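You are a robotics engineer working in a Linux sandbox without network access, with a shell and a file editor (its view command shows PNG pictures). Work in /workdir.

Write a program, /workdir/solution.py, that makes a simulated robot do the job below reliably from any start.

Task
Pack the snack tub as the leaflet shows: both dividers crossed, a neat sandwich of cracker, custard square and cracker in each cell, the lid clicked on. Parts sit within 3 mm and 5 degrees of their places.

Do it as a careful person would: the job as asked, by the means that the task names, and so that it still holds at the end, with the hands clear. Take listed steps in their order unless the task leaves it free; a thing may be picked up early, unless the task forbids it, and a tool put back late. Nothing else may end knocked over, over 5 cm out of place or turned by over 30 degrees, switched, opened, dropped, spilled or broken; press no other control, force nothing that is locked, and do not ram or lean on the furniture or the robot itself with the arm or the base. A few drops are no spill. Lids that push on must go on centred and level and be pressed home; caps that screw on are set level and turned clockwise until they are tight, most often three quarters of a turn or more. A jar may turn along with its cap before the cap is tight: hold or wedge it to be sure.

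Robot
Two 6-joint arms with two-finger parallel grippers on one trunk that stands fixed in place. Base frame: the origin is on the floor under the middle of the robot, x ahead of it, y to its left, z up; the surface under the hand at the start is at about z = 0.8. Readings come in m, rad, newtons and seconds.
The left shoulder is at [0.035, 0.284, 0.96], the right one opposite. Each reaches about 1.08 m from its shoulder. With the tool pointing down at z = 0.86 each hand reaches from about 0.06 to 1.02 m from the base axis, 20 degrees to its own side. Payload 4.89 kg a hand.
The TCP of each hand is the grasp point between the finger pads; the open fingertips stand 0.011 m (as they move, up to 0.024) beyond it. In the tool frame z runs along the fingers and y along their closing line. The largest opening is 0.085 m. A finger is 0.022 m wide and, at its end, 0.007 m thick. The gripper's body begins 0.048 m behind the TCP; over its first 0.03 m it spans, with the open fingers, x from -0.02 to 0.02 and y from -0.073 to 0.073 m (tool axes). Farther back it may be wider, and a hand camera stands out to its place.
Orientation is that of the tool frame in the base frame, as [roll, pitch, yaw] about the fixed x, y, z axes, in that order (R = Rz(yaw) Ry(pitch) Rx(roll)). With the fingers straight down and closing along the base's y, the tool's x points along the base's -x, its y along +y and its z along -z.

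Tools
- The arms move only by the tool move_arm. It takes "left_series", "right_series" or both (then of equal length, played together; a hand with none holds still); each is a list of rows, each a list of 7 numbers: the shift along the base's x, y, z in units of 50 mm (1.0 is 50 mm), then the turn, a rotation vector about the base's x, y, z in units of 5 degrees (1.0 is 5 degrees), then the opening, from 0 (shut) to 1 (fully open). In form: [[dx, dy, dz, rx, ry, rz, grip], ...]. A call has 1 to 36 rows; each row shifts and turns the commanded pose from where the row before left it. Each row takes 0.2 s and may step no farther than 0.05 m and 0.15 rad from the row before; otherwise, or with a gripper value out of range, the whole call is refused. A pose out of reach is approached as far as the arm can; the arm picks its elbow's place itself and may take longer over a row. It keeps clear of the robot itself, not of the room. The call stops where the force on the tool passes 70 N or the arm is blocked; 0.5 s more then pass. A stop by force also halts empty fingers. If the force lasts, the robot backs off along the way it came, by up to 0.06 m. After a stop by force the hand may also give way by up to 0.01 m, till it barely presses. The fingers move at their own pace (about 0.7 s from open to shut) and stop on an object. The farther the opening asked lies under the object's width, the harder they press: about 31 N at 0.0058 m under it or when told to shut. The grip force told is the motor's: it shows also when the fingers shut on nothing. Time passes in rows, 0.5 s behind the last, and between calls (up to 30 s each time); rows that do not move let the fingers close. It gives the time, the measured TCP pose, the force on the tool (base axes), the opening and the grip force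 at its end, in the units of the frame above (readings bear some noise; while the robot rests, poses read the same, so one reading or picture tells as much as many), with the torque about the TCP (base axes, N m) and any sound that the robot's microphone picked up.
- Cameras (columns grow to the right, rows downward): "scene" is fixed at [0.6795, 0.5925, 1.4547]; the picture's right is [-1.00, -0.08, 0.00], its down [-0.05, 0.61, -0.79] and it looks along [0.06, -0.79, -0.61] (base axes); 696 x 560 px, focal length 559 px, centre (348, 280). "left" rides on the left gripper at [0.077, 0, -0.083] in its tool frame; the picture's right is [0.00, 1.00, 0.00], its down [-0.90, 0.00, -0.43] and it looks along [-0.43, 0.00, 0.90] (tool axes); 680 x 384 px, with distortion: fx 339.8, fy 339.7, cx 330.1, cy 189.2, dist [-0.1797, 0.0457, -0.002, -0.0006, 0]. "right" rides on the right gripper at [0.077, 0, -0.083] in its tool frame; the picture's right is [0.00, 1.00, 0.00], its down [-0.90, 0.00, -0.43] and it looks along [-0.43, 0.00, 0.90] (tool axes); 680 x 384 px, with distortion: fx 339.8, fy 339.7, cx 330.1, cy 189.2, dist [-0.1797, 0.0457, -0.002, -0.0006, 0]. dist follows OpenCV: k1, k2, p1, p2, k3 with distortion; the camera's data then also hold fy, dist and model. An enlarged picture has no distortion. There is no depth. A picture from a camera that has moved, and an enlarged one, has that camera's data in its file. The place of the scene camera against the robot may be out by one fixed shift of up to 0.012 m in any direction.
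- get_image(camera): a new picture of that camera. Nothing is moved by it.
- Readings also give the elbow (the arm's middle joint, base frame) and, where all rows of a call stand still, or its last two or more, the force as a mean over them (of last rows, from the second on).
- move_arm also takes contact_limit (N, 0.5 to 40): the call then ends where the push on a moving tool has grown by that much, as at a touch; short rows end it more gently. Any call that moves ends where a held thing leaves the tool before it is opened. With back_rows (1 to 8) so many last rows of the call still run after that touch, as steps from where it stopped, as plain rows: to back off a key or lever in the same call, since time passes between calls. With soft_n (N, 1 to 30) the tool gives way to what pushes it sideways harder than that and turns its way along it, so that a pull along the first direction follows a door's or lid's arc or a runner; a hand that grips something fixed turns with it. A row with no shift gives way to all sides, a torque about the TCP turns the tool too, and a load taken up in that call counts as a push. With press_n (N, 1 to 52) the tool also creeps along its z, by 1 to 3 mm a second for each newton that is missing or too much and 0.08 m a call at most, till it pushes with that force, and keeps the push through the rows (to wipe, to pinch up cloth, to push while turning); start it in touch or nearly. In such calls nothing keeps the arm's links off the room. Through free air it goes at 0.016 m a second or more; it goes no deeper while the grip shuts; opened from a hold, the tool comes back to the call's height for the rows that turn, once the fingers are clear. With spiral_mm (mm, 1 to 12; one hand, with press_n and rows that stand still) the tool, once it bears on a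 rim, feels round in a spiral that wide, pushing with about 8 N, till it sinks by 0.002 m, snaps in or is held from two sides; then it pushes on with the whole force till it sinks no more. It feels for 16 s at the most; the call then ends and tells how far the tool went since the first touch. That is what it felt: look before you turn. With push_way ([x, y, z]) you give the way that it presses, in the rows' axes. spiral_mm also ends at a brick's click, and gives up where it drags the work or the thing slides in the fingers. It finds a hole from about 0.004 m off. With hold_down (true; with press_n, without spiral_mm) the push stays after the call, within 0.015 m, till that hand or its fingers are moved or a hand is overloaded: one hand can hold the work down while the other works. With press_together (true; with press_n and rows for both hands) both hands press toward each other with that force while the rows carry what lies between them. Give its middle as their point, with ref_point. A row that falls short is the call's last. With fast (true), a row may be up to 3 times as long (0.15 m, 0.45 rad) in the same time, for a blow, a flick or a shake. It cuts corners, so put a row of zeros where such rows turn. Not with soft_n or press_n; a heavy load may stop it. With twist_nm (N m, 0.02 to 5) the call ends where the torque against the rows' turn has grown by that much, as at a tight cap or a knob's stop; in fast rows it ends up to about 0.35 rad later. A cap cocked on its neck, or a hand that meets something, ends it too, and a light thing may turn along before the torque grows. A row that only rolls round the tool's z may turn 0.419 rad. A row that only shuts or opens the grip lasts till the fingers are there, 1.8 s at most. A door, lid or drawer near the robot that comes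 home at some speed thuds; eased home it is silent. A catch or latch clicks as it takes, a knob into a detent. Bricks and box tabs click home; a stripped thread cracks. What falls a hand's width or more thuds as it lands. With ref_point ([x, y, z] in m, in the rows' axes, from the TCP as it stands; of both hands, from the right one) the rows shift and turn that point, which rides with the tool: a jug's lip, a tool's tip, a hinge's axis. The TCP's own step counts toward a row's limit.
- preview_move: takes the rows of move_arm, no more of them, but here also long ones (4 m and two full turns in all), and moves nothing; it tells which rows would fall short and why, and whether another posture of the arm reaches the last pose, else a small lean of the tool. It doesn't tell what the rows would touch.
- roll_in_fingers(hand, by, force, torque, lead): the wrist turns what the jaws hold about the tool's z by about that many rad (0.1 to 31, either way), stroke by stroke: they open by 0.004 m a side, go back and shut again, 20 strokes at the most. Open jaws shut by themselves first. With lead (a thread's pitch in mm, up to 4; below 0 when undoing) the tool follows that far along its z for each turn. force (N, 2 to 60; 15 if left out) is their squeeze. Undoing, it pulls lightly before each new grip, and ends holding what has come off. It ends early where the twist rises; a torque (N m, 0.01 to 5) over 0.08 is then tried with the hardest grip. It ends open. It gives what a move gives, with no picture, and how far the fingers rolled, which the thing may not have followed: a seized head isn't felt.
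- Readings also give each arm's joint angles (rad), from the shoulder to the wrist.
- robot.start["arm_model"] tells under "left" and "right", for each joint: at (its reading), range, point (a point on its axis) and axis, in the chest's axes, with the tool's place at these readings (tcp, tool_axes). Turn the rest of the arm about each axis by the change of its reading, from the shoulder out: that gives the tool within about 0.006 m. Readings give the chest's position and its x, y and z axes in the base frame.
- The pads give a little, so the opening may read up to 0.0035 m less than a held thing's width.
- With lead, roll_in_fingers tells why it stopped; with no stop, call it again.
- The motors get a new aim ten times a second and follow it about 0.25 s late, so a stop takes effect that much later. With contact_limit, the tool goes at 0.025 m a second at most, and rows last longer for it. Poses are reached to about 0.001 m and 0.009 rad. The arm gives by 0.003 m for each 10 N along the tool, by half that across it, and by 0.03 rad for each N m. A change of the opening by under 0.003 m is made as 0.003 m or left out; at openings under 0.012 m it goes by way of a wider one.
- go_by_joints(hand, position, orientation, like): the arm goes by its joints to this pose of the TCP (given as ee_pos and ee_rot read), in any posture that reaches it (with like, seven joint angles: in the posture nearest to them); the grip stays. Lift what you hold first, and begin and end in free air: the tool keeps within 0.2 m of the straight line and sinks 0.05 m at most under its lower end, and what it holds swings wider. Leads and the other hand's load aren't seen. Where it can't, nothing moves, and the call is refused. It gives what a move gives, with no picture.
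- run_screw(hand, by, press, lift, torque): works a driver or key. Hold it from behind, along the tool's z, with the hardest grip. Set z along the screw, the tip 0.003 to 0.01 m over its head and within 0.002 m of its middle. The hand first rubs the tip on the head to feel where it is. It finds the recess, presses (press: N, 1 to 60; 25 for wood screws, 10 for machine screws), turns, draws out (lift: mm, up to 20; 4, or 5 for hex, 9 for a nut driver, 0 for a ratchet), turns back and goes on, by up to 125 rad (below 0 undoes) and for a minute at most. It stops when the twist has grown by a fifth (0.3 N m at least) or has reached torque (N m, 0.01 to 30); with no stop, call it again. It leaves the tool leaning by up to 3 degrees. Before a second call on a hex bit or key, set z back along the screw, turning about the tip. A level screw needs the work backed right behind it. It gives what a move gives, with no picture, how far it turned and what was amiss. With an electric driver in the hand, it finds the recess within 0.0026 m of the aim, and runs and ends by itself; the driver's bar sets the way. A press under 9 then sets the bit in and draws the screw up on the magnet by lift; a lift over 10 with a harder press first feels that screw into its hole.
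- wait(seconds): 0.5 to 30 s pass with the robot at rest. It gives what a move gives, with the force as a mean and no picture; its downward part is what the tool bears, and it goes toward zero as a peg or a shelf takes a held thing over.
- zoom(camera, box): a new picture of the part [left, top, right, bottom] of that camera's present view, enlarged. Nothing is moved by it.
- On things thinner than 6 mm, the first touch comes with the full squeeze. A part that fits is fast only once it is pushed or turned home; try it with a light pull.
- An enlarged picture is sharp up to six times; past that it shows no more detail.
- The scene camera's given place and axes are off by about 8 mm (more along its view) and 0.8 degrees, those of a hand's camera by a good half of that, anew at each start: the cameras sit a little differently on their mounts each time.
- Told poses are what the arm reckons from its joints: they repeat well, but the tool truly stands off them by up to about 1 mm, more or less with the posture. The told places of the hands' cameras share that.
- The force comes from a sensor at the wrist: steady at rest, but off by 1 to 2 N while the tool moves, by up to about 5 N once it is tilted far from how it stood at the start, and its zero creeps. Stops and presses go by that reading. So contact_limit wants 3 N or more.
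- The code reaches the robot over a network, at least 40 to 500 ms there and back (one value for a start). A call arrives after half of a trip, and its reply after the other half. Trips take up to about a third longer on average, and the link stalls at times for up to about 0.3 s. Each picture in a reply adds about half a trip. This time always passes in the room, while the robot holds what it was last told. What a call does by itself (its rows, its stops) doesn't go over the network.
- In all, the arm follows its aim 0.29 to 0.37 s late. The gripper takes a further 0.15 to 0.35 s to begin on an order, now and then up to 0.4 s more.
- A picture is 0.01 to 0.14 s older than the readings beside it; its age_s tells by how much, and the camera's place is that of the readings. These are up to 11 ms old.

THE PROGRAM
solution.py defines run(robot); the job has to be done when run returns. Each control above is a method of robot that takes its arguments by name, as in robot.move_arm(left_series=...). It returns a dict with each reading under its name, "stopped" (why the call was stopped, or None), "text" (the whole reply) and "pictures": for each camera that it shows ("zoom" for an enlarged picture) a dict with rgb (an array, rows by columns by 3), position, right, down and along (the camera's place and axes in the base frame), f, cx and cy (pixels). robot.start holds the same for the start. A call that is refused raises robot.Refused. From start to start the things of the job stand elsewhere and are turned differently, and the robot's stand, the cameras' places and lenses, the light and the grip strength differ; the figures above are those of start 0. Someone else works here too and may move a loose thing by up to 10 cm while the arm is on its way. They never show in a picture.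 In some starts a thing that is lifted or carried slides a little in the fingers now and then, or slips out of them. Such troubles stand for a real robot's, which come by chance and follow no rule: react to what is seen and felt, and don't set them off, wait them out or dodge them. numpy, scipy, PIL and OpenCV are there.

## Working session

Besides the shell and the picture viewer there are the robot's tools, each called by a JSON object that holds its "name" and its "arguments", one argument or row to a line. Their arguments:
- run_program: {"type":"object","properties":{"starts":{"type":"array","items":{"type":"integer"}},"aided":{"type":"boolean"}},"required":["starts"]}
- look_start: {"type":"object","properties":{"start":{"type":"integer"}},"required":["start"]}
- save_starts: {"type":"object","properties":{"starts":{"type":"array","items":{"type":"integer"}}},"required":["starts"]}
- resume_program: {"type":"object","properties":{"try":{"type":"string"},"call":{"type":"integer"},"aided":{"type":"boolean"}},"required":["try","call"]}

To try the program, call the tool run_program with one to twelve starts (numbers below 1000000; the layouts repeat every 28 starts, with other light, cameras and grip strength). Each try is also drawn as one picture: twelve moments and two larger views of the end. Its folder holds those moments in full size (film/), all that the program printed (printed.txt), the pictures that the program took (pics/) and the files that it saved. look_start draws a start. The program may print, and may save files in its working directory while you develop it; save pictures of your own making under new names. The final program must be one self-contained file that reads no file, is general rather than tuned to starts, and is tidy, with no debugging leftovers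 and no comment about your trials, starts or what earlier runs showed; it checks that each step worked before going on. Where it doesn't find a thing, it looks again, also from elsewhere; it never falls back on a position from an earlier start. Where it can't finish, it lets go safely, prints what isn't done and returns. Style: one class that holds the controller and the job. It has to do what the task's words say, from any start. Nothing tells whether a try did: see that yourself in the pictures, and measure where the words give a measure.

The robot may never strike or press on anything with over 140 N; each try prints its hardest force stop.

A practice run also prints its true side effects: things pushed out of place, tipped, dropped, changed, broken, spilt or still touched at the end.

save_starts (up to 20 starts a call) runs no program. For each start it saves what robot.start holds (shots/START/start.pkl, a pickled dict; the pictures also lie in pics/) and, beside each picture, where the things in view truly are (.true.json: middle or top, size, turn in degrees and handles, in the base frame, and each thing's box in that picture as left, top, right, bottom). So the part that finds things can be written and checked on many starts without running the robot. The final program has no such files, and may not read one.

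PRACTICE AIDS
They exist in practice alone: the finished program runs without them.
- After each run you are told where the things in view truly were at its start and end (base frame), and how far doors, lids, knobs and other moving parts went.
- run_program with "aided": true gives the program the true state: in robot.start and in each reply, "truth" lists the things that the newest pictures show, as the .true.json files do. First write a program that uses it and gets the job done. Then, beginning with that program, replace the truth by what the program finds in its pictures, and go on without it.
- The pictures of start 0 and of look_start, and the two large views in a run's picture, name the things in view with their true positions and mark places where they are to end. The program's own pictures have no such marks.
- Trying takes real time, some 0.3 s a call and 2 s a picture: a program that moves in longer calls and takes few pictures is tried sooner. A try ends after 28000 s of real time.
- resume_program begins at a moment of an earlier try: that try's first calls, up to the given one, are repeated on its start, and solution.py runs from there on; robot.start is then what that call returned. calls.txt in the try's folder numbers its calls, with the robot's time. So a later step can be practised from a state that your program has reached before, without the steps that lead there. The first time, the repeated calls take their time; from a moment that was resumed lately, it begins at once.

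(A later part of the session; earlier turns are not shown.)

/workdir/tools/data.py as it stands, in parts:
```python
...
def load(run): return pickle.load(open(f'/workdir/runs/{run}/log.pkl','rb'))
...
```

```bash
cd /workdir; sed -n 380,800p src/e_job.py; cat tools/build.sh tools/ed.py tools/devtail.py
```

```text
                return
            self.move(hand, tool, step=0.005)
        raise LookupError(f"the {load.kind.name} doesn't come into line with the tub")

    def push(self, hand, *rows):
        """Plays the rows, rests, and gives the mean upward force on the tool."""
        if not self.play(hand, [*rows] + [np.zeros(6)] * 4):
            raise LookupError("the arm was stopped: " + str(self.reply["stopped"]))
        return self.reply[hand + "_mean force"][2]

    def sink(self, hand, depth, force, step=0.0006):
        """Feels its way down step by step; True if it met the force within that depth."""
        pushes = [self.push(hand)]
        count = max(int(np.ceil(depth / step)), 1)
        for _ in range(count):
            pushes.append(self.push(hand, np.array([0, 0, -depth / count, 0, 0, 0])))
            if pushes[-1] - np.median(pushes[-8:-1]) > force:
                return True
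        return False

    def rub(self, hand, reach):
        """Rubs a caught part to and fro, along and across, so that it may slip on."""
        axes = turn("z", tool_yaw(self.tool(hand))).T[:2]
        count = int(np.ceil(reach / 0.0003))
        self.push(hand, *[np.array([*(way * axis * reach / count), 0, 0, 0])
                          for axis in axes for way in (1, -1, -1, 1) for _ in range(count)])

    def work_in(self, hand, place, seated):
        """Lowers the held part to its place, rubbing it free where it catches; True if it got that low."""
        reach, last = 0.0, np.inf
        while reach < 0.003:
            self.sink(hand, self.height_over(hand, place) + 0.004, 1.0)
            height = self.height_over(hand, place)
            print("  caught at", round(height, 4))
            if height < seated:
                return True
            reach = 0.001 if last - height > 0.002 else reach + 0.0007
            last = height
            self.rub(hand, reach)
        return False

    def release(self, hand):
        """Lets go and lifts the fingers straight out."""
        arm = self.hands[hand]
        opening, arm.load = arm.load.hold.release, None
        self.set_opening(hand, opening)
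        tool = self.tool(hand)
        self.move(hand, shifted(tool, 0.012 * UP), step=0.004)
        self.move(hand, shifted(tool, max(TRAVEL_Z - tool[2, 3], 0.03) * UP), step=0.012)

    def set_down(self, hand, goal):
        """Puts the held part on the table or the rack."""
        kind = self.hands[hand].load.kind
        self.carry(hand, goal)
        self.look(hand)
        self.glide(hand, self.tool_for(hand, goal), step=0.002, contact_limit=4)
        self.release(hand)
        self.known[kind.name] = [goal] + self.known[kind.name][:kind.count - 1]

    # ------------------------------------------------------------ the job

    def make_tub_reachable(self):
        """Shifts and turns the tub, if need be, to a free spot where the arm gets to all its cells."""
        tub, views = self.locate(PACKER, TUB, self.tub)
        obstacles = self.obstacles(tub)
        ground = cv2.convexHull(np.float32(np.concatenate([footprint(kind, pose) for kind, pose in obstacles + [(TUB, tub)]])))
        shifts = plane_grid((-0.2, -0.2), (0.2, 0.2), 0.005, 0.0).reshape(-1, 3)
        spots = []
        for angle in range(-90, 90, 5):
            turned = tub @ flat_pose(0, 0, 0, angle)
            costs = packing_effort(PACKER, turned, shifts) + 0.7 + 8 * np.linalg.norm(shifts, axis=1) + abs(angle) / 150
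            spots += [(cost, turned, shift) for cost, shift in zip(costs, shifts) if np.isfinite(cost)]
        staying = packing_effort(PACKER, tub, np.zeros((1, 3)))[0]
        for cost, turned, shift in sorted(spots, key=lambda spot: spot[0]):
            if cost > staying:
                return
            goal = shifted(turned, shift)
            if all(cv2.pointPolygonTest(ground, tuple(corner), True) > -0.01 for corner in footprint(TUB, goal)) \
                    and all(flat_gap(TUB, goal, kind, pose) > (0.016 if kind is CUSTARD else 0.008)
                            for kind, pose in obstacles if gap(goal, pose) < 0.13 + kind.size[0]):
                choice = self.choose_grasp(PACKER, TUB, tub, goal)
                if choice:
                    self.pick(PACKER, TUB, choice[1], views, choice[0])
                    self.set_down(PACKER, goal)
                    self.locate(PACKER, TUB, goal)
                    return
        if not np.isfinite(staying):
            raise RuntimeError("the tub can't be brought within reach")

    def hand_across(self, kind, guess):
        """The helping arm moves a part that is out of the packing arm's reach onto the rack."""
        self.take_turn(HELPER)
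        pose, views = self.locate(HELPER, kind, guess)
        others = [(other, at) for other, at in self.obstacles(pose) if other is not RACK]
        for rack in [at for other, at in self.fixtures if other is RACK]:
            rack = max(turns_of(rack, 180), key=lambda at: at[1, 0])
            height = (RACK.size[2] + kind.size[2]) / 2
            if kind is LID:
                spots = [flat_pose(along, 0, height, 0) for along in (0.0, -0.03, 0.03, -0.06, 0.06)]
            else:
                spots = [flat_pose(x, y, height, 90) for x in (-0.045, -0.135, 0.045) for y in (0.035, -0.035)]
            for goal in [rack @ spot for spot in spots]:
                if all(flat_gap(kind, goal, other, at) > 0.004 for other, at in others):
                    choice = self.choose_grasp(HELPER, kind, pose, goal)
                    if choice:
                        self.pick(HELPER, kind, choice[1], views, choice[0])
                        self.set_down(HELPER, goal)
                        return
        raise RuntimeError(f"the {kind.name} is out of reach")

    def fetch(self, kind, place):
        """Gets a part of this kind into the packing hand."""
        for _ in range(3):
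            if not self.known[kind.name]:
                raise LookupError(f"no {kind.name} is in sight")
            guess = min(self.known[kind.name], key=lambda pose: (flat_gap(kind, pose, TUB, self.tub) > 0,
                                                                 np.linalg.norm(pose[:3, 3] - ARM_BASE[PACKER])))
            if self.choose_grasp(PACKER, kind, guess, self.tub @ place):
                self.take_turn(PACKER)
                guess, views = self.locate(PACKER, kind, guess)
                choice = self.choose_grasp(PACKER, kind, guess, self.tub @ place)
                if choice:
                    return self.pick(PACKER, kind, choice[1], views, choice[0])
            self.hand_across(kind, guess)
        raise LookupError(f"the {kind.name} stays out of reach")

    def height_over(self, hand, place):
        return (self.tool(hand) @ self.hands[hand].load.pose - self.tub @ place)[2, 3]

    def insert_divider(self, kind, place):
        self.line_up(PACKER, place, 0.0004)
        if not self.work_in(PACKER, place, 0.004):
            raise LookupError(f"the {kind.name} doesn't go in")
        self.release(PACKER)

    def lay_food(self, kind, place):
        """Lowers the part to its place, but no deeper than the fingers' links clear the rim."""
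        self.line_up(PACKER, place, 0.0006)
        end = max(RIM_Z - FINGER_DEPTH - underside(kind, self.tub @ place), 0.0)
        self.move(PACKER, shifted(self.tool(PACKER), (0.006 - self.height_over(PACKER, place)) * UP), step=0.002, contact_limit=4)
        print("   touch", self.sink(PACKER, 0.006 - end, 1.2), round(self.height_over(PACKER, place), 4))
        self.release(PACKER)

    def close_lid(self, kind, place):
        self.carry(PACKER, self.tub @ place)
        self.look(PACKER)
        self.move(PACKER, shifted(self.tool_for(PACKER, self.tub @ place), 0.017 * UP))
        self.look(PACKER)
        while (left := self.height_over(PACKER, place)) > -0.02 and self.reply["right_wrist_force"][2] < 45:
            force = self.push(PACKER, np.array([0, 0, -0.001, 0, 0, 0]))
            print("  left %.1f" % (left * 1e3 - 1), force, self.reply["right_ee_pos"][2], self.reply["right_torque"],
                  [line for line in self.reply["text"].splitlines() if "sound" in line or "click" in line])
        self.look(PACKER)
        self.release(PACKER)
        self.look(PACKER)

    def sits_right(self, kind, place):
        """Looks into the tub: True if the part is at its place. Else any that lies there is listed as loose."""
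        if kind is LID:
            return True
        before = self.tub
        tub, views = self.locate(PACKER, TUB, self.tub)
        goal = tub @ place
        if kind.thin:
            fit = fit_pose(views, kind, goal, np.array([1e-6, 0.005, 0.003, 1e-6, 0.03, 0.05]))
            found = [fit.pose] if fit.support > 0.6 else []
        else:
            for view in views:
                for divider, at in self.packed[:2]:
                    hide_part(view, divider, tub @ at, 1)
            found = self.notice(views, kind, tub[:2, 3] - 0.12, tub[:2, 3] + 0.12)
        for pose in found:
            off = inverse(goal) @ pose
            if gap(pose, goal) < 0.02:
                print(kind.name, place[:2, 3], "off", (off[:3, 3] * 1e3).round(1), round(wrap(yaw_of(off), kind.period), 1),
                      round(tilt_of(off), 1), "tub moved", ((inverse(before) @ self.tub)[:2, 3] * 1e3).round(1))
            if gap(pose, goal) < 0.0022 and abs(off[2, 3]) < 0.003 and abs(wrap(yaw_of(off), kind.period)) < 3.5:
                self.known[kind.name] = [other for other in self.known[kind.name] if other is not pose]
                return True
        return False

    def holds(self, hand):
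        return self.reply[hand + "_gripper_force"] > 0.7 and self.reply[hand + "_gripper_width"] > 0.001

    def empty_hands(self):
        """Puts back what a hand still holds and lifts both hands clear."""
        for hand, arm in self.hands.items():
            if arm.load and self.holds(hand):
                self.move(hand, shifted(self.tool(hand), max(TRAVEL_Z + 0.015 - self.tool(hand)[2, 3], 0) * UP), step=0.004)
                self.set_down(hand, arm.load.origin)
            else:
                arm.load = None
                self.set_opening(hand, min(self.reply[hand + "_gripper_width"] + 0.005, MAX_OPENING))
                self.move(hand, shifted(self.tool(hand), max(TRAVEL_Z - self.tool(hand)[2, 3], 0) * UP), step=0.008)

    def pack(self, kind, place):
        """One step of the leaflet, tried again till the part is seen to sit right."""
        put = self.insert_divider if kind.thin else self.close_lid if kind is LID else self.lay_food
        troubled = False
        for _ in range(6):
            try:
                if troubled:
                    self.empty_hands()
                    self.survey()
                    troubled = False
                    if self.sits_right(kind, place):
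                        return
                self.fetch(kind, place)
                put(kind, place)
                if self.sits_right(kind, place):
                    return
            except LookupError as trouble:
                print(f"Looking again: {trouble}.")
                troubled = True
        raise RuntimeError(f"the {kind.name} could not be put in its place")

    def run(self):
        for hand in (PACKER, HELPER):
            self.calibrate(hand)
        self.survey()
        self.make_tub_reachable()
        for kind, place in STEPS:
            self.pack(kind, place)
            self.packed.append((kind, place))
        self.park(PACKER)


def run(robot):
    SnackPacker(robot).run()
#!/bin/bash
# build.sh [final|dev] [experiment.py]
cd /workdir
cat src/[a-e]_*.py > /tmp/sol.py
[ "$1" != final ] && cat tools/devtail.py $2 >> /tmp/sol.py
python3 -c "exec(open('/tmp/sol.py').read())" && cp /tmp/sol.py solution.py && wc -l solution.py
class F:
    def __init__(s,p): s.p='/workdir/src/'+p; s.s=open(s.p).read()
    def rep(s,a,b):
        assert s.s.count(a)==1,(s.s.count(a),a); s.s=s.s.replace(a,b); return s
    def swap(s,start,end,new):
        assert s.s.count(start)==1,(s.s.count(start),start)
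        a=s.s.index(start); b=s.s.index(end,a) if end else len(s.s); s.s=s.s[:a]+new+s.s[b:]; return s
    def save(s): open(s.p,'w').write(s.s)


# ---- development harness ----
import pickle as _pk, traceback as _tb, time as _time
_LOG = []
class _Recorder:
    def __init__(self, robot):
        self._r, self.start, self.Refused = robot, robot.start, robot.Refused
        _LOG.append(dict(call='start', args={}, reply=robot.start, notes=[]))
    def __getattr__(self, name):
        fn = getattr(self._r, name)
        def call(**kw):
            reply = fn(**kw)
            import sys
            f, st = sys._getframe(1), []
            while f:
                if 'self' in f.f_locals and f.f_code.co_name not in ('call', 'play', 'glide', 'wrapped'): st.append(f.f_code.co_name)
                f = f.f_back
            _LOG.append(dict(call=name, args=kw, reply=reply, stack=st[::-1], notes=[]))
            return reply
        return call
_fit0, _view0 = fit_pose, make_view
def make_view(*a, **k):
    v = _view0(*a, **k); v.index = len(_LOG) - 1; return v
def fit_pose(views, kind, pose, freedom, shift=0.0, swing=0.0):
    import sys
    r = _fit0(views, kind, pose, freedom, shift, swing)
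    if _LOG: _LOG[-1]['notes'].append(dict(by=sys._getframe(1).f_code.co_name, kind=kind.name, views=[v.index for v in views], prior=pose, freedom=freedom, shift=shift, swing=swing, pose=r.pose, support=r.support, seen=r.seen, strength=r.strength, growth=r.growth))
    return r
_look0 = SnackPacker.look
def _look(self, hand):
    n = len(_LOG); arm = self.hands[hand]
    try: return _look0(self, hand)
    finally:
        if len(_LOG) > n: _LOG[n]['state'] = dict(seat=arm.seat, rise=arm.rise, white=arm.white, width=self.reply[hand + '_gripper_width'], load=None if not arm.load else (arm.load.kind.name, arm.load.pose, arm.load.hold.tool), error=arm.error.copy(), known={k: list(v) for k, v in self.known.items()}, fixtures=[(k.name, p) for k, p in self.fixtures])
SnackPacker.look = _look
_run0 = run
def run(robot):
    try:
        (globals().get('experiment') or _run0)(_Recorder(robot))
    except Exception:
        print(*[l for l in _tb.format_exc().splitlines() if l.startswith("  File") or not l.startswith(" ")][-5:], sep="\n")
    finally:
        with open('log.pkl', 'wb') as f: _pk.dump(_LOG, f)
```

```bash
cd /workdir; cat tools/dbg.py; ls runs/016_start1; tail -20 runs/016_start1/printed.txt; tail -8 runs/016_start1/calls.txt; python3 - <<'E'
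import json,glob
d=json.load(open(glob.glob('shots/1/pics/*scene.true.json')[0]))
print(type(d))
for t in (d if isinstance(d,list) else d.get('things',d)):
    if 'lid' in str(t): print(t)
E
```

```text
"""dbg.py run [list a b | show i j k ...]"""
import sys; sys.path.insert(0,'/workdir/tools')
from data import *
exec(libs('a','b','c','d')); G=globals()
KINDS={k.name:k for k in (TUB,LID,CRACKER,CUSTARD,LONG,SHORT)}
TN={'tub':'snack tub','lid':'snack tub lid','cracker':'plain cracker'}
def getview(L,i):
    e=L[i]; st=e['state']; h=e['args']['camera']
    v=make_view(e['reply']['pictures'][h],np.eye(4) if st['seat'] is None else st['seat'],st['rise']); v.rgb/=st['white']
    v.tool=v.told@inverse(CAMERA); hide_fingers(v,v.tool,st['width'],5); v.index=i; return v
def truth_err(L,i,kind,pose):
    T=[t for t in (L[i]['reply'].get('truth') or []) if t['name']==TN.get(kind,kind)]
    if not T: return ''
    t=min(T,key=lambda t:np.linalg.norm(np.array(t['centre'])-pose[:3,3])); c=np.array(t['centre'])
    if kind=='lid': c[2]-=0.008
    return 'err %s y%.0f t%.0f/%.0f'%(((pose[:3,3]-c)*1e3).round(1),wrap(yaw_of(pose)-t['yaw'],KINDS[kind].period),tilt_of(pose),t['tilt'])
def listing(L,a,b,moves=True):
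    for i in range(a,min(b,len(L))):
        e=L[i]; r=e['reply']
        if e['call']=='move_arm':
            h='right' if 'right_series' in e['args'] else 'left'
            if moves or r['stopped']: print(i,'/'.join(e['stack'][-3:]),len(e['args'][h+'_series']),np.array(r[h+'_ee_pos']),'F',r[h+'_wrist_force'],'w %.1f %.1fN'%(r[h+'_gripper_width']*1e3,r[h+'_gripper_force']),(r['stopped'] or '')[:70])
        elif e['call']=='get_image':
            print(i,'IMG','/'.join(e['stack'][-3:-1]))
            for n in e['notes']:
                if n['by']!='detect' or len(e['notes'])<5: print('     ',n['by'],n['kind'],'sup %.2f str %.2f seen %.2f g%.1f'%(n['support'],n.get('strength',0),n['seen'],n.get('growth',0)*1e3),n['pose'][:3,3],'%.2f'%yaw_of(n['pose']),truth_err(L,i,n['kind'],n['pose']))
def show(L,ids,out='a.png',cols=2,scale=1):
    ims=[]
    for i in ids:
        v=getview(L,i); fits=[(KINDS[n['kind']],n['pose']) for e in L[i:i+2] for n in e['notes'] if i in n['views']]
        ims.append(draw(G,v,fits))
    sheet(ims,out,cols,scale,ids)
def moved(L,thr=0.0025):
    last={}
    for i,e in enumerate(L):
        for t in (e['reply'].get('truth') or []):
            c=np.array(t['centre']); l=last.setdefault(t['name'],[])
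            if l and min(np.linalg.norm(c-o) for o in l[-8:])>thr and not e.get('state',{}).get('load',None): print(i,'/'.join(e.get('stack',[])[-4:-2]),t['name'],c,t['yaw'],t['tilt'])
            if not l or min(np.linalg.norm(c-o) for o in l)>thr: l.append(c)
if __name__=='__main__':
    L=load(sys.argv[1]); n=[int(x) for x in sys.argv[3:]]
    if sys.argv[2]=='list': listing(L,*n)
    elif sys.argv[2]=='fits': listing(L,*n,moves=False)
    elif sys.argv[2]=='moved': moved(L)
    else: show(L,n)
calls.txt
film
film.png
log.pkl
pics
printed.txt
solution.py
   touch False 0.0032
cracker [0.0485 0.036 ] off [ 0.3 -0.4 -0. ] 0.5 1.1 tub moved [ 0.2 -0. ]
   touch False 0.0
custard square [-0.0485 -0.036 ] off [-0.5  0.5 -1.2] 0.4 0.9 tub moved [ 0.2 -0.1]
   touch False 0.0
custard square [-0.0485  0.036 ] off [-0.3  0.  -0.4] 0.0 1.0 tub moved [-0.1  0.1]
   touch False 0.0
custard square [ 0.0485 -0.036 ] off [-0.6 -0.1 -0.6] 0.4 2.3 tub moved [ 0.2 -0.1]
   slid? custard square [-5.  -0.  -0.7] 2.3 0.36 0.65
   touch True 0.0005
custard square [0.0485 0.036 ] off [-1.4 -0.2 -0.2] 0.2 0.5 tub moved [-0.1  0.2]
   touch False 0.0
cracker [-0.0485 -0.036 ] off [-0.3 -0.2 -1.9] 0.5 2.4 tub moved [-0.4 -0.2]
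   touch False 0.0
cracker [-0.0485  0.036 ] off [-0.1 -0.6 -1.5] 0.5 1.9 tub moved [-0.7  0.3]
   touch False 0.0
cracker [ 0.0485 -0.036 ] off [-0.3 -0.  -2.1] 0.8 3.1 tub moved [-0. -0.]
   touch False 0.0
cracker [0.0485 0.036 ] off [ 0.6 -0.5 -0. ] 0.7 2.7 tub moved [-0.   0.1]
Looking again: the fingers closed to 70 mm on the lid.
729 1358.8 s get_image
730 1361.5 s move_arm
731 1361.6 s get_image
732 1364.9 s move_arm
733 1365.0 s get_image
734 1367.7 s move_arm
735 1367.8 s get_image
736 1390.0 s move_arm
<class 'dict'>
{'name': 'snack tub lid', 'centre': [0.801, 0.238, 0.814], 'size': [0.205, 0.155, 0.028], 'yaw': -94.0, 'tilt': 0, 'foot_top_z': [0.8, 0.828], 'box': [160, 233, 286, 330]}
```

```bash
cd /workdir; cat tools/data.py | head -60; python3 tools/dbg.py 016_start1 list 680 740 | tail -70
```

```text
import pickle,numpy as np,glob
from PIL import Image,ImageDraw
np.set_printoptions(precision=4,suppress=True,linewidth=200)
STARTS=[0,2,10,11,13,15,17,19,22,25]
def load(run): return pickle.load(open(f'/workdir/runs/{run}/log.pkl','rb'))
def shots(log,tag=None,hand=None):
    out=[]
    for i,e in enumerate(log):
        if e['call']=='get_image' and (tag is None or e['tag']==tag) and (hand is None or e['args']['camera']==hand):
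            out.append(dict(pic=e['reply']['pictures'][e['args']['camera']],hand=e['args']['camera'],truth=e['reply'].get('truth'),prev=log[i-1]['reply'],tag=e['tag'],i=i))
    return out
def sheet(ims,out,cols=3,scale=1.0,labels=None):
    ims=[Image.fromarray(np.clip(i,0,255).astype(np.uint8)).convert('RGB') for i in ims]
    ims=[i.resize((int(i.width*scale),int(i.height*scale)),Image.LANCZOS) for i in ims]
    w=max(i.width for i in ims);h=max(i.height for i in ims)
    W=Image.new('RGB',(w*cols,h*((len(ims)+cols-1)//cols)))
    for k,i in enumerate(ims):
        if labels is not None: ImageDraw.Draw(i).text((3,3),str(labels[k]),fill=(255,255,0))
        W.paste(i,((k%cols)*w,(k//cols)*h))
    W.save('/workdir/view/'+out)
def libs(*names):
    import os
    return ''.join(open(f).read() for f in sorted(glob.glob('/workdir/src/*.py')) if os.path.basename(f)[0] in names)
def prep(G,L,seats,s,tag=None,hand=None):
    a=np.arctan2(0.4303,0.9027)
    MOUNT=G['pose_of']([0.077,0,-0.083],np.array([[0,1,0],[-np.cos(a),0,-np.sin(a)],[-np.sin(a),0,np.cos(a)]]).T)
    out=[]
    for h in ('right','left'):
        S=shots(L,None,h); V=[]
        for x in S:
            v=G['make_view'](x['pic'],seats[s,h]); v.tool=v.told@G['inverse'](MOUNT); G['hide_fingers'](v,v.tool,0.085,5); v.tag=x['tag']; v.truth=x['truth']; v.hand=h; V.append(v)
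        w=G['table_colour']([v for v in V if v.tag=='survey'])
        for v in V: v.rgb/=w
        out+=V
    return [v for v in out if tag in (None,v.tag) and hand in (None,v.hand)]
def draw(G,view,fits,scale=1,box=None):
    import cv2
    im=np.clip(view.rgb,0,255)*(0.7+0.3*view.clear[...,None]); im=cv2.resize(im.astype(np.uint8),None,fx=scale,fy=scale,interpolation=cv2.INTER_CUBIC)
    for kind,pose in fits:
        e=G['find_edges'](view,kind,pose,0.0007)
        for p,q,f,vis,o in zip(G['project'](view,e.points),G['project'](view,e.points+e.normals*e.offset[:,None]),e.found,e.visible,e.offset):
            c=tuple(((p+.5)*scale-.5).round().astype(int).tolist())
            cv2.circle(im,c,1,(255,0,0) if f and abs(o)<max(0.0007,e.pixel) else (0,0,255) if vis else (0,0,0),-1)
    if box is not None: im=im[int(box[1]*scale):int(box[3]*scale),int(box[0]*scale):int(box[2]*scale)]
    return im
680 fetch/pick/move 2 [0.6693 0.2734 0.8427] F [-0.3, -0.3, 0.4] w 69.1 0.0N 
681 pack/fetch/pick 4 [0.6693 0.2734 0.8337] F [-0.3, -0.3, 0.6] w 69.1 0.0N 
682 fetch/pick/set_opening 1 [0.6693 0.2733 0.8342] F [-0.3, -0.4, 0.9] w 60.5 7.0N 
683 fetch/pick/move 4 [0.6693 0.2734 0.848 ] F [0.2, 0.1, -0.4] w 60.5 7.3N 
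684 IMG pick/_look
      measure_load cracker sup 0.92 str 0.87 seen 0.60 g-0.0 [0.6706 0.2734 0.8303] 0.46 err [-0.4  0.4 -0.7] y1 t1/0
      measure_load cracker sup 1.00 str 0.94 seen 0.60 g-0.0 [0.672  0.2734 0.8285] 0.44 err [ 1.   0.4 -2.5] y1 t1/0
685 carry/travel/move 15 [0.7637 0.0292 0.8715] F [-0.4, 0.0, 0.8] w 60.5 7.2N 
686 IMG line_up/_look
      measure_load cracker sup 0.97 str 0.74 seen 0.58 g-0.1 [0.7652 0.0292 0.854 ] -1.02 err [-0.8  0.2 -0. ] y1 t0/1
      measure_load cracker sup 0.97 str 0.75 seen 0.60 g-0.0 [0.7665 0.0292 0.8524] -1.02 err [ 0.5  0.2 -1.6] y1 t1/1
      track_tub tub sup 1.00 str 0.68 seen 0.43 g-0.4 [ 0.8009 -0.0197  0.823 ] 88.89 err [-1.1  0.3 -0. ] y-0 t0/0
      track_tub tub sup 0.99 str 0.74 seen 0.76 g-0.2 [ 0.8005 -0.0202  0.823 ] 88.79 err [-1.5 -0.2 -0. ] y-0 t0/0
687 pack/lay_food/move 14 [0.7637 0.0293 0.8469] F [-0.5, 0.8, 0.5] w 60.5 7.5N 
688 lay_food/sink/push 4 [0.7637 0.0294 0.847 ] F [-0.4, 0.8, 0.4] w 60.5 7.0N 
689 lay_food/sink/push 5 [0.7637 0.0294 0.8464] F [-0.2, 1.0, 0.7] w 60.5 7.5N 
690 lay_food/sink/push 5 [0.7635 0.0293 0.8464] F [-0.1, 0.9, 0.8] w 60.5 7.2N 
691 lay_food/sink/push 5 [0.7636 0.0294 0.8454] F [-0.3, 0.4, 1.0] w 60.5 6.9N 
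692 lay_food/sink/push 5 [0.7636 0.0294 0.8454] F [-0.2, 0.2, 0.8] w 60.5 6.8N 
693 lay_food/sink/push 5 [0.7636 0.0295 0.8443] F [0.2, -0.1, 1.2] w 60.5 7.6N 
694 lay_food/sink/push 5 [0.7636 0.0295 0.8443] F [0.3, 0.1, 0.8] w 60.5 7.0N 
695 lay_food/sink/push 5 [0.7634 0.0295 0.8434] F [-0.1, -0.5, 0.5] w 60.5 6.9N 
696 lay_food/sink/push 5 [0.7634 0.0295 0.8434] F [-0.1, -0.3, 0.7] w 60.5 7.5N 
697 lay_food/sink/push 5 [0.7635 0.0296 0.8423] F [0.3, 0.0, 0.5] w 60.5 7.4N 
698 lay_food/sink/push 5 [0.7635 0.0296 0.8423] F [0.3, 0.1, 0.3] w 60.5 7.9N 
699 lay_food/sink/push 5 [0.7636 0.0295 0.8412] F [0.4, 0.1, 0.4] w 60.5 7.3N 
700 lay_food/release/set_opening 1 [0.7636 0.0295 0.8413] F [0.2, -0.1, 0.4] w 63.9 0.0N 
701 lay_food/release/move 5 [0.7636 0.0294 0.8537] F [0.0, 0.5, 0.3] w 63.9 0.1N 
702 lay_food/release/move 4 [0.7633 0.0293 0.8857] F [0.9, 0.8, 0.5] w 63.9 0.0N 
703 look_round/travel/move 11 [ 0.8065 -0.0272  0.9589] F [-0.1, 0.7, -0.5] w 84.9 0.1N 
704 IMG look_round/_look
705 look_round/travel/move 25 [ 0.7986 -0.0123  0.9594] F [0.2, 0.7, -0.3] w 84.9 0.1N 
706 IMG look_round/_look
707 park/travel/move 22 [ 0.4604 -0.4999  1.0803] F [-0.5, 0.3, -0.7] w 84.9 0.1N 
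708 look_round/travel/move 15 [0.8049 0.2466 0.9408] F [1.9, 1.1, -0.8] w 85.3 0.2N 
709 IMG look_round/_look
710 look_round/travel/move 25 [0.8018 0.2296 0.9415] F [0.3, -0.2, 0.0] w 85.3 0.1N 
711 IMG look_round/_look
      detect lid sup 1.00 str 0.90 seen 0.97 g-0.4 [0.8015 0.2386 0.806 ] 86.23 err [0.5 0.6 0. ] y0 t0/0
712 pick/travel/move 16 [0.802  0.2383 0.8671] F [1.3, 0.5, 0.6] w 78.4 0.1N 
713 IMG pick/_look
      pick lid sup 1.00 str 0.91 seen 0.85 g-0.1 [0.8021 0.2387 0.806 ] -93.83 err [1.1 0.7 0. ] y0 t0/0
      pick lid sup 0.98 str 0.89 seen 0.93 g-0.2 [0.8019 0.2387 0.806 ] -93.78 err [0.9 0.7 0. ] y0 t0/0
714 pick/travel/move 3 [0.8015 0.2388 0.852 ] F [1.2, 0.5, 0.6] w 78.4 0.0N 
715 IMG pick/_look
      pick lid sup 1.00 str 0.91 seen 0.82 g-0.1 [0.802  0.2385 0.806 ] -93.83 err [1.  0.5 0. ] y0 t0/0
      pick lid sup 0.95 str 0.86 seen 0.90 g-0.2 [0.8019 0.2387 0.806 ] -93.80 err [0.9 0.7 0. ] y0 t0/0
716 hand_across/pick/move 2 [0.802  0.2378 0.8521] F [1.0, 0.6, 0.4] w 78.4 0.0N 
717 fetch/hand_across/pick 8 [0.8019 0.2376 0.8325] F [1.3, 0.1, 0.3] w 78.4 0.0N 
718 hand_across/pick/set_opening 1 [0.8019 0.2377 0.8327] F [0.8, 0.7, 0.5] w 70.1 20.6N 
719 pack/empty_hands/set_opening 1 [ 0.4604 -0.4999  1.0803] F [-0.4, 0.7, 0.2] w 84.9 0.1N 
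720 pack/empty_hands/move 2 [ 0.4604 -0.4999  1.0803] F [-0.2, 0.7, 0.4] w 84.9 0.1N 
721 pack/empty_hands/set_opening 1 [0.8019 0.2376 0.8327] F [0.9, 0.4, 0.7] w 75.3 0.0N 
722 pack/empty_hands/move 8 [0.8015 0.2376 0.8844] F [1.4, 0.0, -0.5] w 75.3 0.0N 
723 scan/travel/move 11 [0.6199 0.1491 1.0791] F [0.6, -0.1, 0.0] w 75.3 0.1N 
724 IMG scan/_look
725 scan/travel/move 9 [0.8196 0.1499 1.0789] F [0.8, -0.6, 0.1] w 75.3 0.0N 
726 IMG scan/_look
727 park/travel/move 16 [0.4596 0.4991 1.0793] F [0.8, -0.2, 0.4] w 75.3 0.0N 
728 scan/travel/move 14 [ 0.6198 -0.0995  1.0796] F [0.4, 0.1, -0.2] w 84.9 0.0N 
729 IMG scan/_look
730 scan/travel/move 9 [ 0.8211 -0.1205  1.08  ] F [-0.1, 0.2, 1.1] w 84.9 0.1N 
731 IMG scan/_look
732 scan/travel/move 12 [ 0.8206 -0.4497  1.0807] F [0.7, -0.3, 0.9] w 84.9 0.2N 
733 IMG scan/_look
734 scan/travel/move 9 [ 0.6007 -0.4497  1.0802] F [0.2, 0.1, -0.1] w 84.9 0.0N 
735 IMG scan/_look
736 park/travel/move 7 [ 0.4604 -0.4993  1.0799] F [0.8, 0.3, -0.3] w 84.9 0.1N 
```

```bash
cd /workdir; cat tools/t_lay.py; ls shots | wc -l; python3 - <<'E'
import json,glob,numpy as np
for s in range(28):
    f=glob.glob(f'shots/{s}/pics/*scene.true.json')
    if not f: continue
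    d=json.load(open(f[0])); T=d['things'] if 'things' in d else list(d.values())[0]
    def g(n): 
        L=[t for t in T if t['name']==n]
        return L
    def fm(L): 
        if not L: return '   -   '
        c=np.mean([t['centre'] for t in L],0); return '(%.2f %5.2f %4.0f)'%(c[0],c[1],L[0]['yaw'])
    print(s,'tub',fm(g('snack tub')),'lid',fm(g('snack tub lid')),'crk',fm(g('plain cracker')),'cus',fm(g('custard square')),'long',fm(g('long divider')))
E
```

```text
import sys; sys.path.insert(0,'tools')
from truth import *
def R(c,h): return np.hypot(c[0]-0.06,c[1]+(0.42 if h=='r' else -0.42))
for s in range(28):
    T=things(s); g=lambda n:[t for t in T if t['name']==n]
    f=lambda t:'(%.2f,%.2f,%d)'%(t['centre'][0],t['centre'][1],t['yaw'])
    tub=g('snack tub'); lid=g('snack tub lid'); lo=g('long divider'); cr=g('plain cracker'); cu=g('custard square')
    print(s,'tub',*[f(t)+'r%.3f l%.2f'%(R(t['centre'],'r'),R(t['centre'],'l')) for t in tub],'lid',*[f(t)+'r%.2f l%.2f'%(R(t['centre'],'r'),R(t['centre'],'l')) for t in lid],'long',*[f(t)+'r%.2f'%R(t['centre'],'r') for t in lo],'cr',len(cr),'x%.2f-%.2f y%.2f..%.2f'%(min(c['centre'][0] for c in cr),max(c['centre'][0] for c in cr),min(c['centre'][1] for c in cr),max(c['centre'][1] for c in cr)),'rmax',np.sort([round(R(c['centre'],'r'),2) for c in cr])[-3:],'cu xmax %.2f'%max(c['centre'][0] for c in cu))
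28
0 tub (0.89 -0.20   91) lid (0.90  0.08  -87) crk (0.69 -0.03  -90) cus (0.72 -0.33  -93) long (0.89 -0.44 -104)
1 tub (0.83 -0.01  -91) lid (0.80  0.24  -94) crk (0.63  0.14  -91) cus (0.64 -0.23  -91) long (0.86 -0.26  -76)
2 tub (0.94 -0.07  -92) lid (0.93  0.18  -63) crk (0.71  0.12  -88) cus (0.74 -0.28   83) long (0.95 -0.30 -105)
3 tub (0.94 -0.12  -87) lid (0.92  0.14  -84) crk (0.73  0.07  -84) cus (0.74 -0.31  149) long (0.95 -0.36  -99)
4 tub (0.90 -0.11  -90) lid (0.90  0.15  -99) crk (0.68  0.04  -90) cus (0.69 -0.29  -96) long (0.90 -0.41  -75)
5 tub (0.94 -0.22 -101) lid (0.93  0.03 -105) crk (0.73 -0.02  -93) cus (0.76 -0.44  137) long (0.96 -0.51 -124)
6 tub (0.86 -0.09  -90) lid (0.87  0.20  -93) crk (0.68  0.14  -92) cus (0.68 -0.24  -33) long (0.92 -0.32  -63)
7 tub (0.93 -0.17  -88) lid (0.95  0.09 -100) crk (0.74  0.01  -87) cus (0.72 -0.35  150) long (0.92 -0.41  -53)
8 tub (0.88 -0.06  -81) lid (0.85  0.20  -93) crk (0.68  0.13  -90) cus (0.70 -0.28  -93) long (0.89 -0.33  -80)
9 tub (0.83 -0.23  -87) lid (0.86  0.03  -75) crk (0.64 -0.00  -88) cus (0.64 -0.42  -81) long (0.85 -0.45  -91)
10 tub (0.89 -0.16  -99) lid (0.92  0.13  -62) crk (0.69  0.04  -88) cus (0.68 -0.28  123) long (0.90 -0.42  -70)
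11 tub (0.85 -0.25  -82) lid (0.82  0.01 -107) crk (0.63 -0.06  -90) cus (0.66 -0.41  -90) long (0.86 -0.49  -64)
12 tub (0.92 -0.18   97) lid (0.94  0.07  -95) crk (0.72 -0.03  -89) cus (0.72 -0.41 -173) long (0.91 -0.40  -85)
13 tub (0.94 -0.23 -109) lid (0.94  0.03 -100) crk (0.74 -0.07  -86) cus (0.73 -0.40  -92) long (0.94 -0.50 -107)
14 tub (0.86 -0.23  166) lid (0.82  0.08   94) crk (0.64  0.00  -90) cus (0.64 -0.39  -45) long (0.87 -0.43  -72)
15 tub (0.91 -0.13  -91) lid (0.90  0.11  -90) crk (0.73  0.03  -88) cus (0.77 -0.35  -94) long (0.95 -0.34 -128)
16 tub (0.86 -0.20  -91) lid (0.87  0.04  -93) crk (0.69 -0.01  -88) cus (0.68 -0.43  149) long (0.89 -0.46  -80)
17 tub (0.92 -0.16  -97) lid (0.92  0.10  -90) crk (0.75  0.09  -89) cus (0.74 -0.34   91) long (0.96 -0.39  -63)
18 tub (0.88 -0.23  -87) lid (0.87  0.04  -85) crk (0.67 -0.07  -87) cus (0.70 -0.45  -85) long (0.92 -0.44  -73)
19 tub (0.91 -0.15 -180) lid (0.90  0.08  -98) crk (0.70  0.01  -88) cus (0.68 -0.40  -82) long (0.89 -0.45  -79)
20 tub (0.92 -0.12   84) lid (0.91  0.12  -86) crk (0.73  0.10  -90) cus (0.73 -0.28  -90) long (0.95 -0.36  -77)
21 tub (0.85 -0.16  -92) lid (0.84  0.14  -78) crk (0.64  0.07  -91) cus (0.63 -0.32  162) long (0.82 -0.40 -101)
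22 tub (0.95 -0.18 -124) lid (0.92  0.08 -109) crk (0.72 -0.03  -90) cus (0.74 -0.38  -87) long (0.96 -0.46  -60)
23 tub (0.81 -0.23  -90) lid (0.81  0.02  -90) crk (0.63 -0.03  -93) cus (0.64 -0.41  -89) long (0.85 -0.46 -113)
24 tub (0.84 -0.07    7) lid (0.83  0.22  -83) crk (0.63  0.10  -86) cus (0.63 -0.20  -90) long (0.84 -0.28 -102)
25 tub (0.97 -0.09   25) lid (0.92  0.21  -93) crk (0.73  0.07  -94) cus (0.74 -0.31   -4) long (0.98 -0.33  -58)
26 tub (0.85 -0.09  -86) lid (0.87  0.20  -77) crk (0.68  0.06  -87) cus (0.70 -0.28  -70) long (0.91 -0.33  -64)
27 tub (0.85 -0.18  -88) lid (0.83  0.11  -86) crk (0.63  0.04  -82) cus (0.64 -0.39  104) long (0.85 -0.39  -54)
```

```bash
cd /workdir; python3 tools/dbg.py 016_start1 show 709 711 713 715
```

```text
(no output)
```

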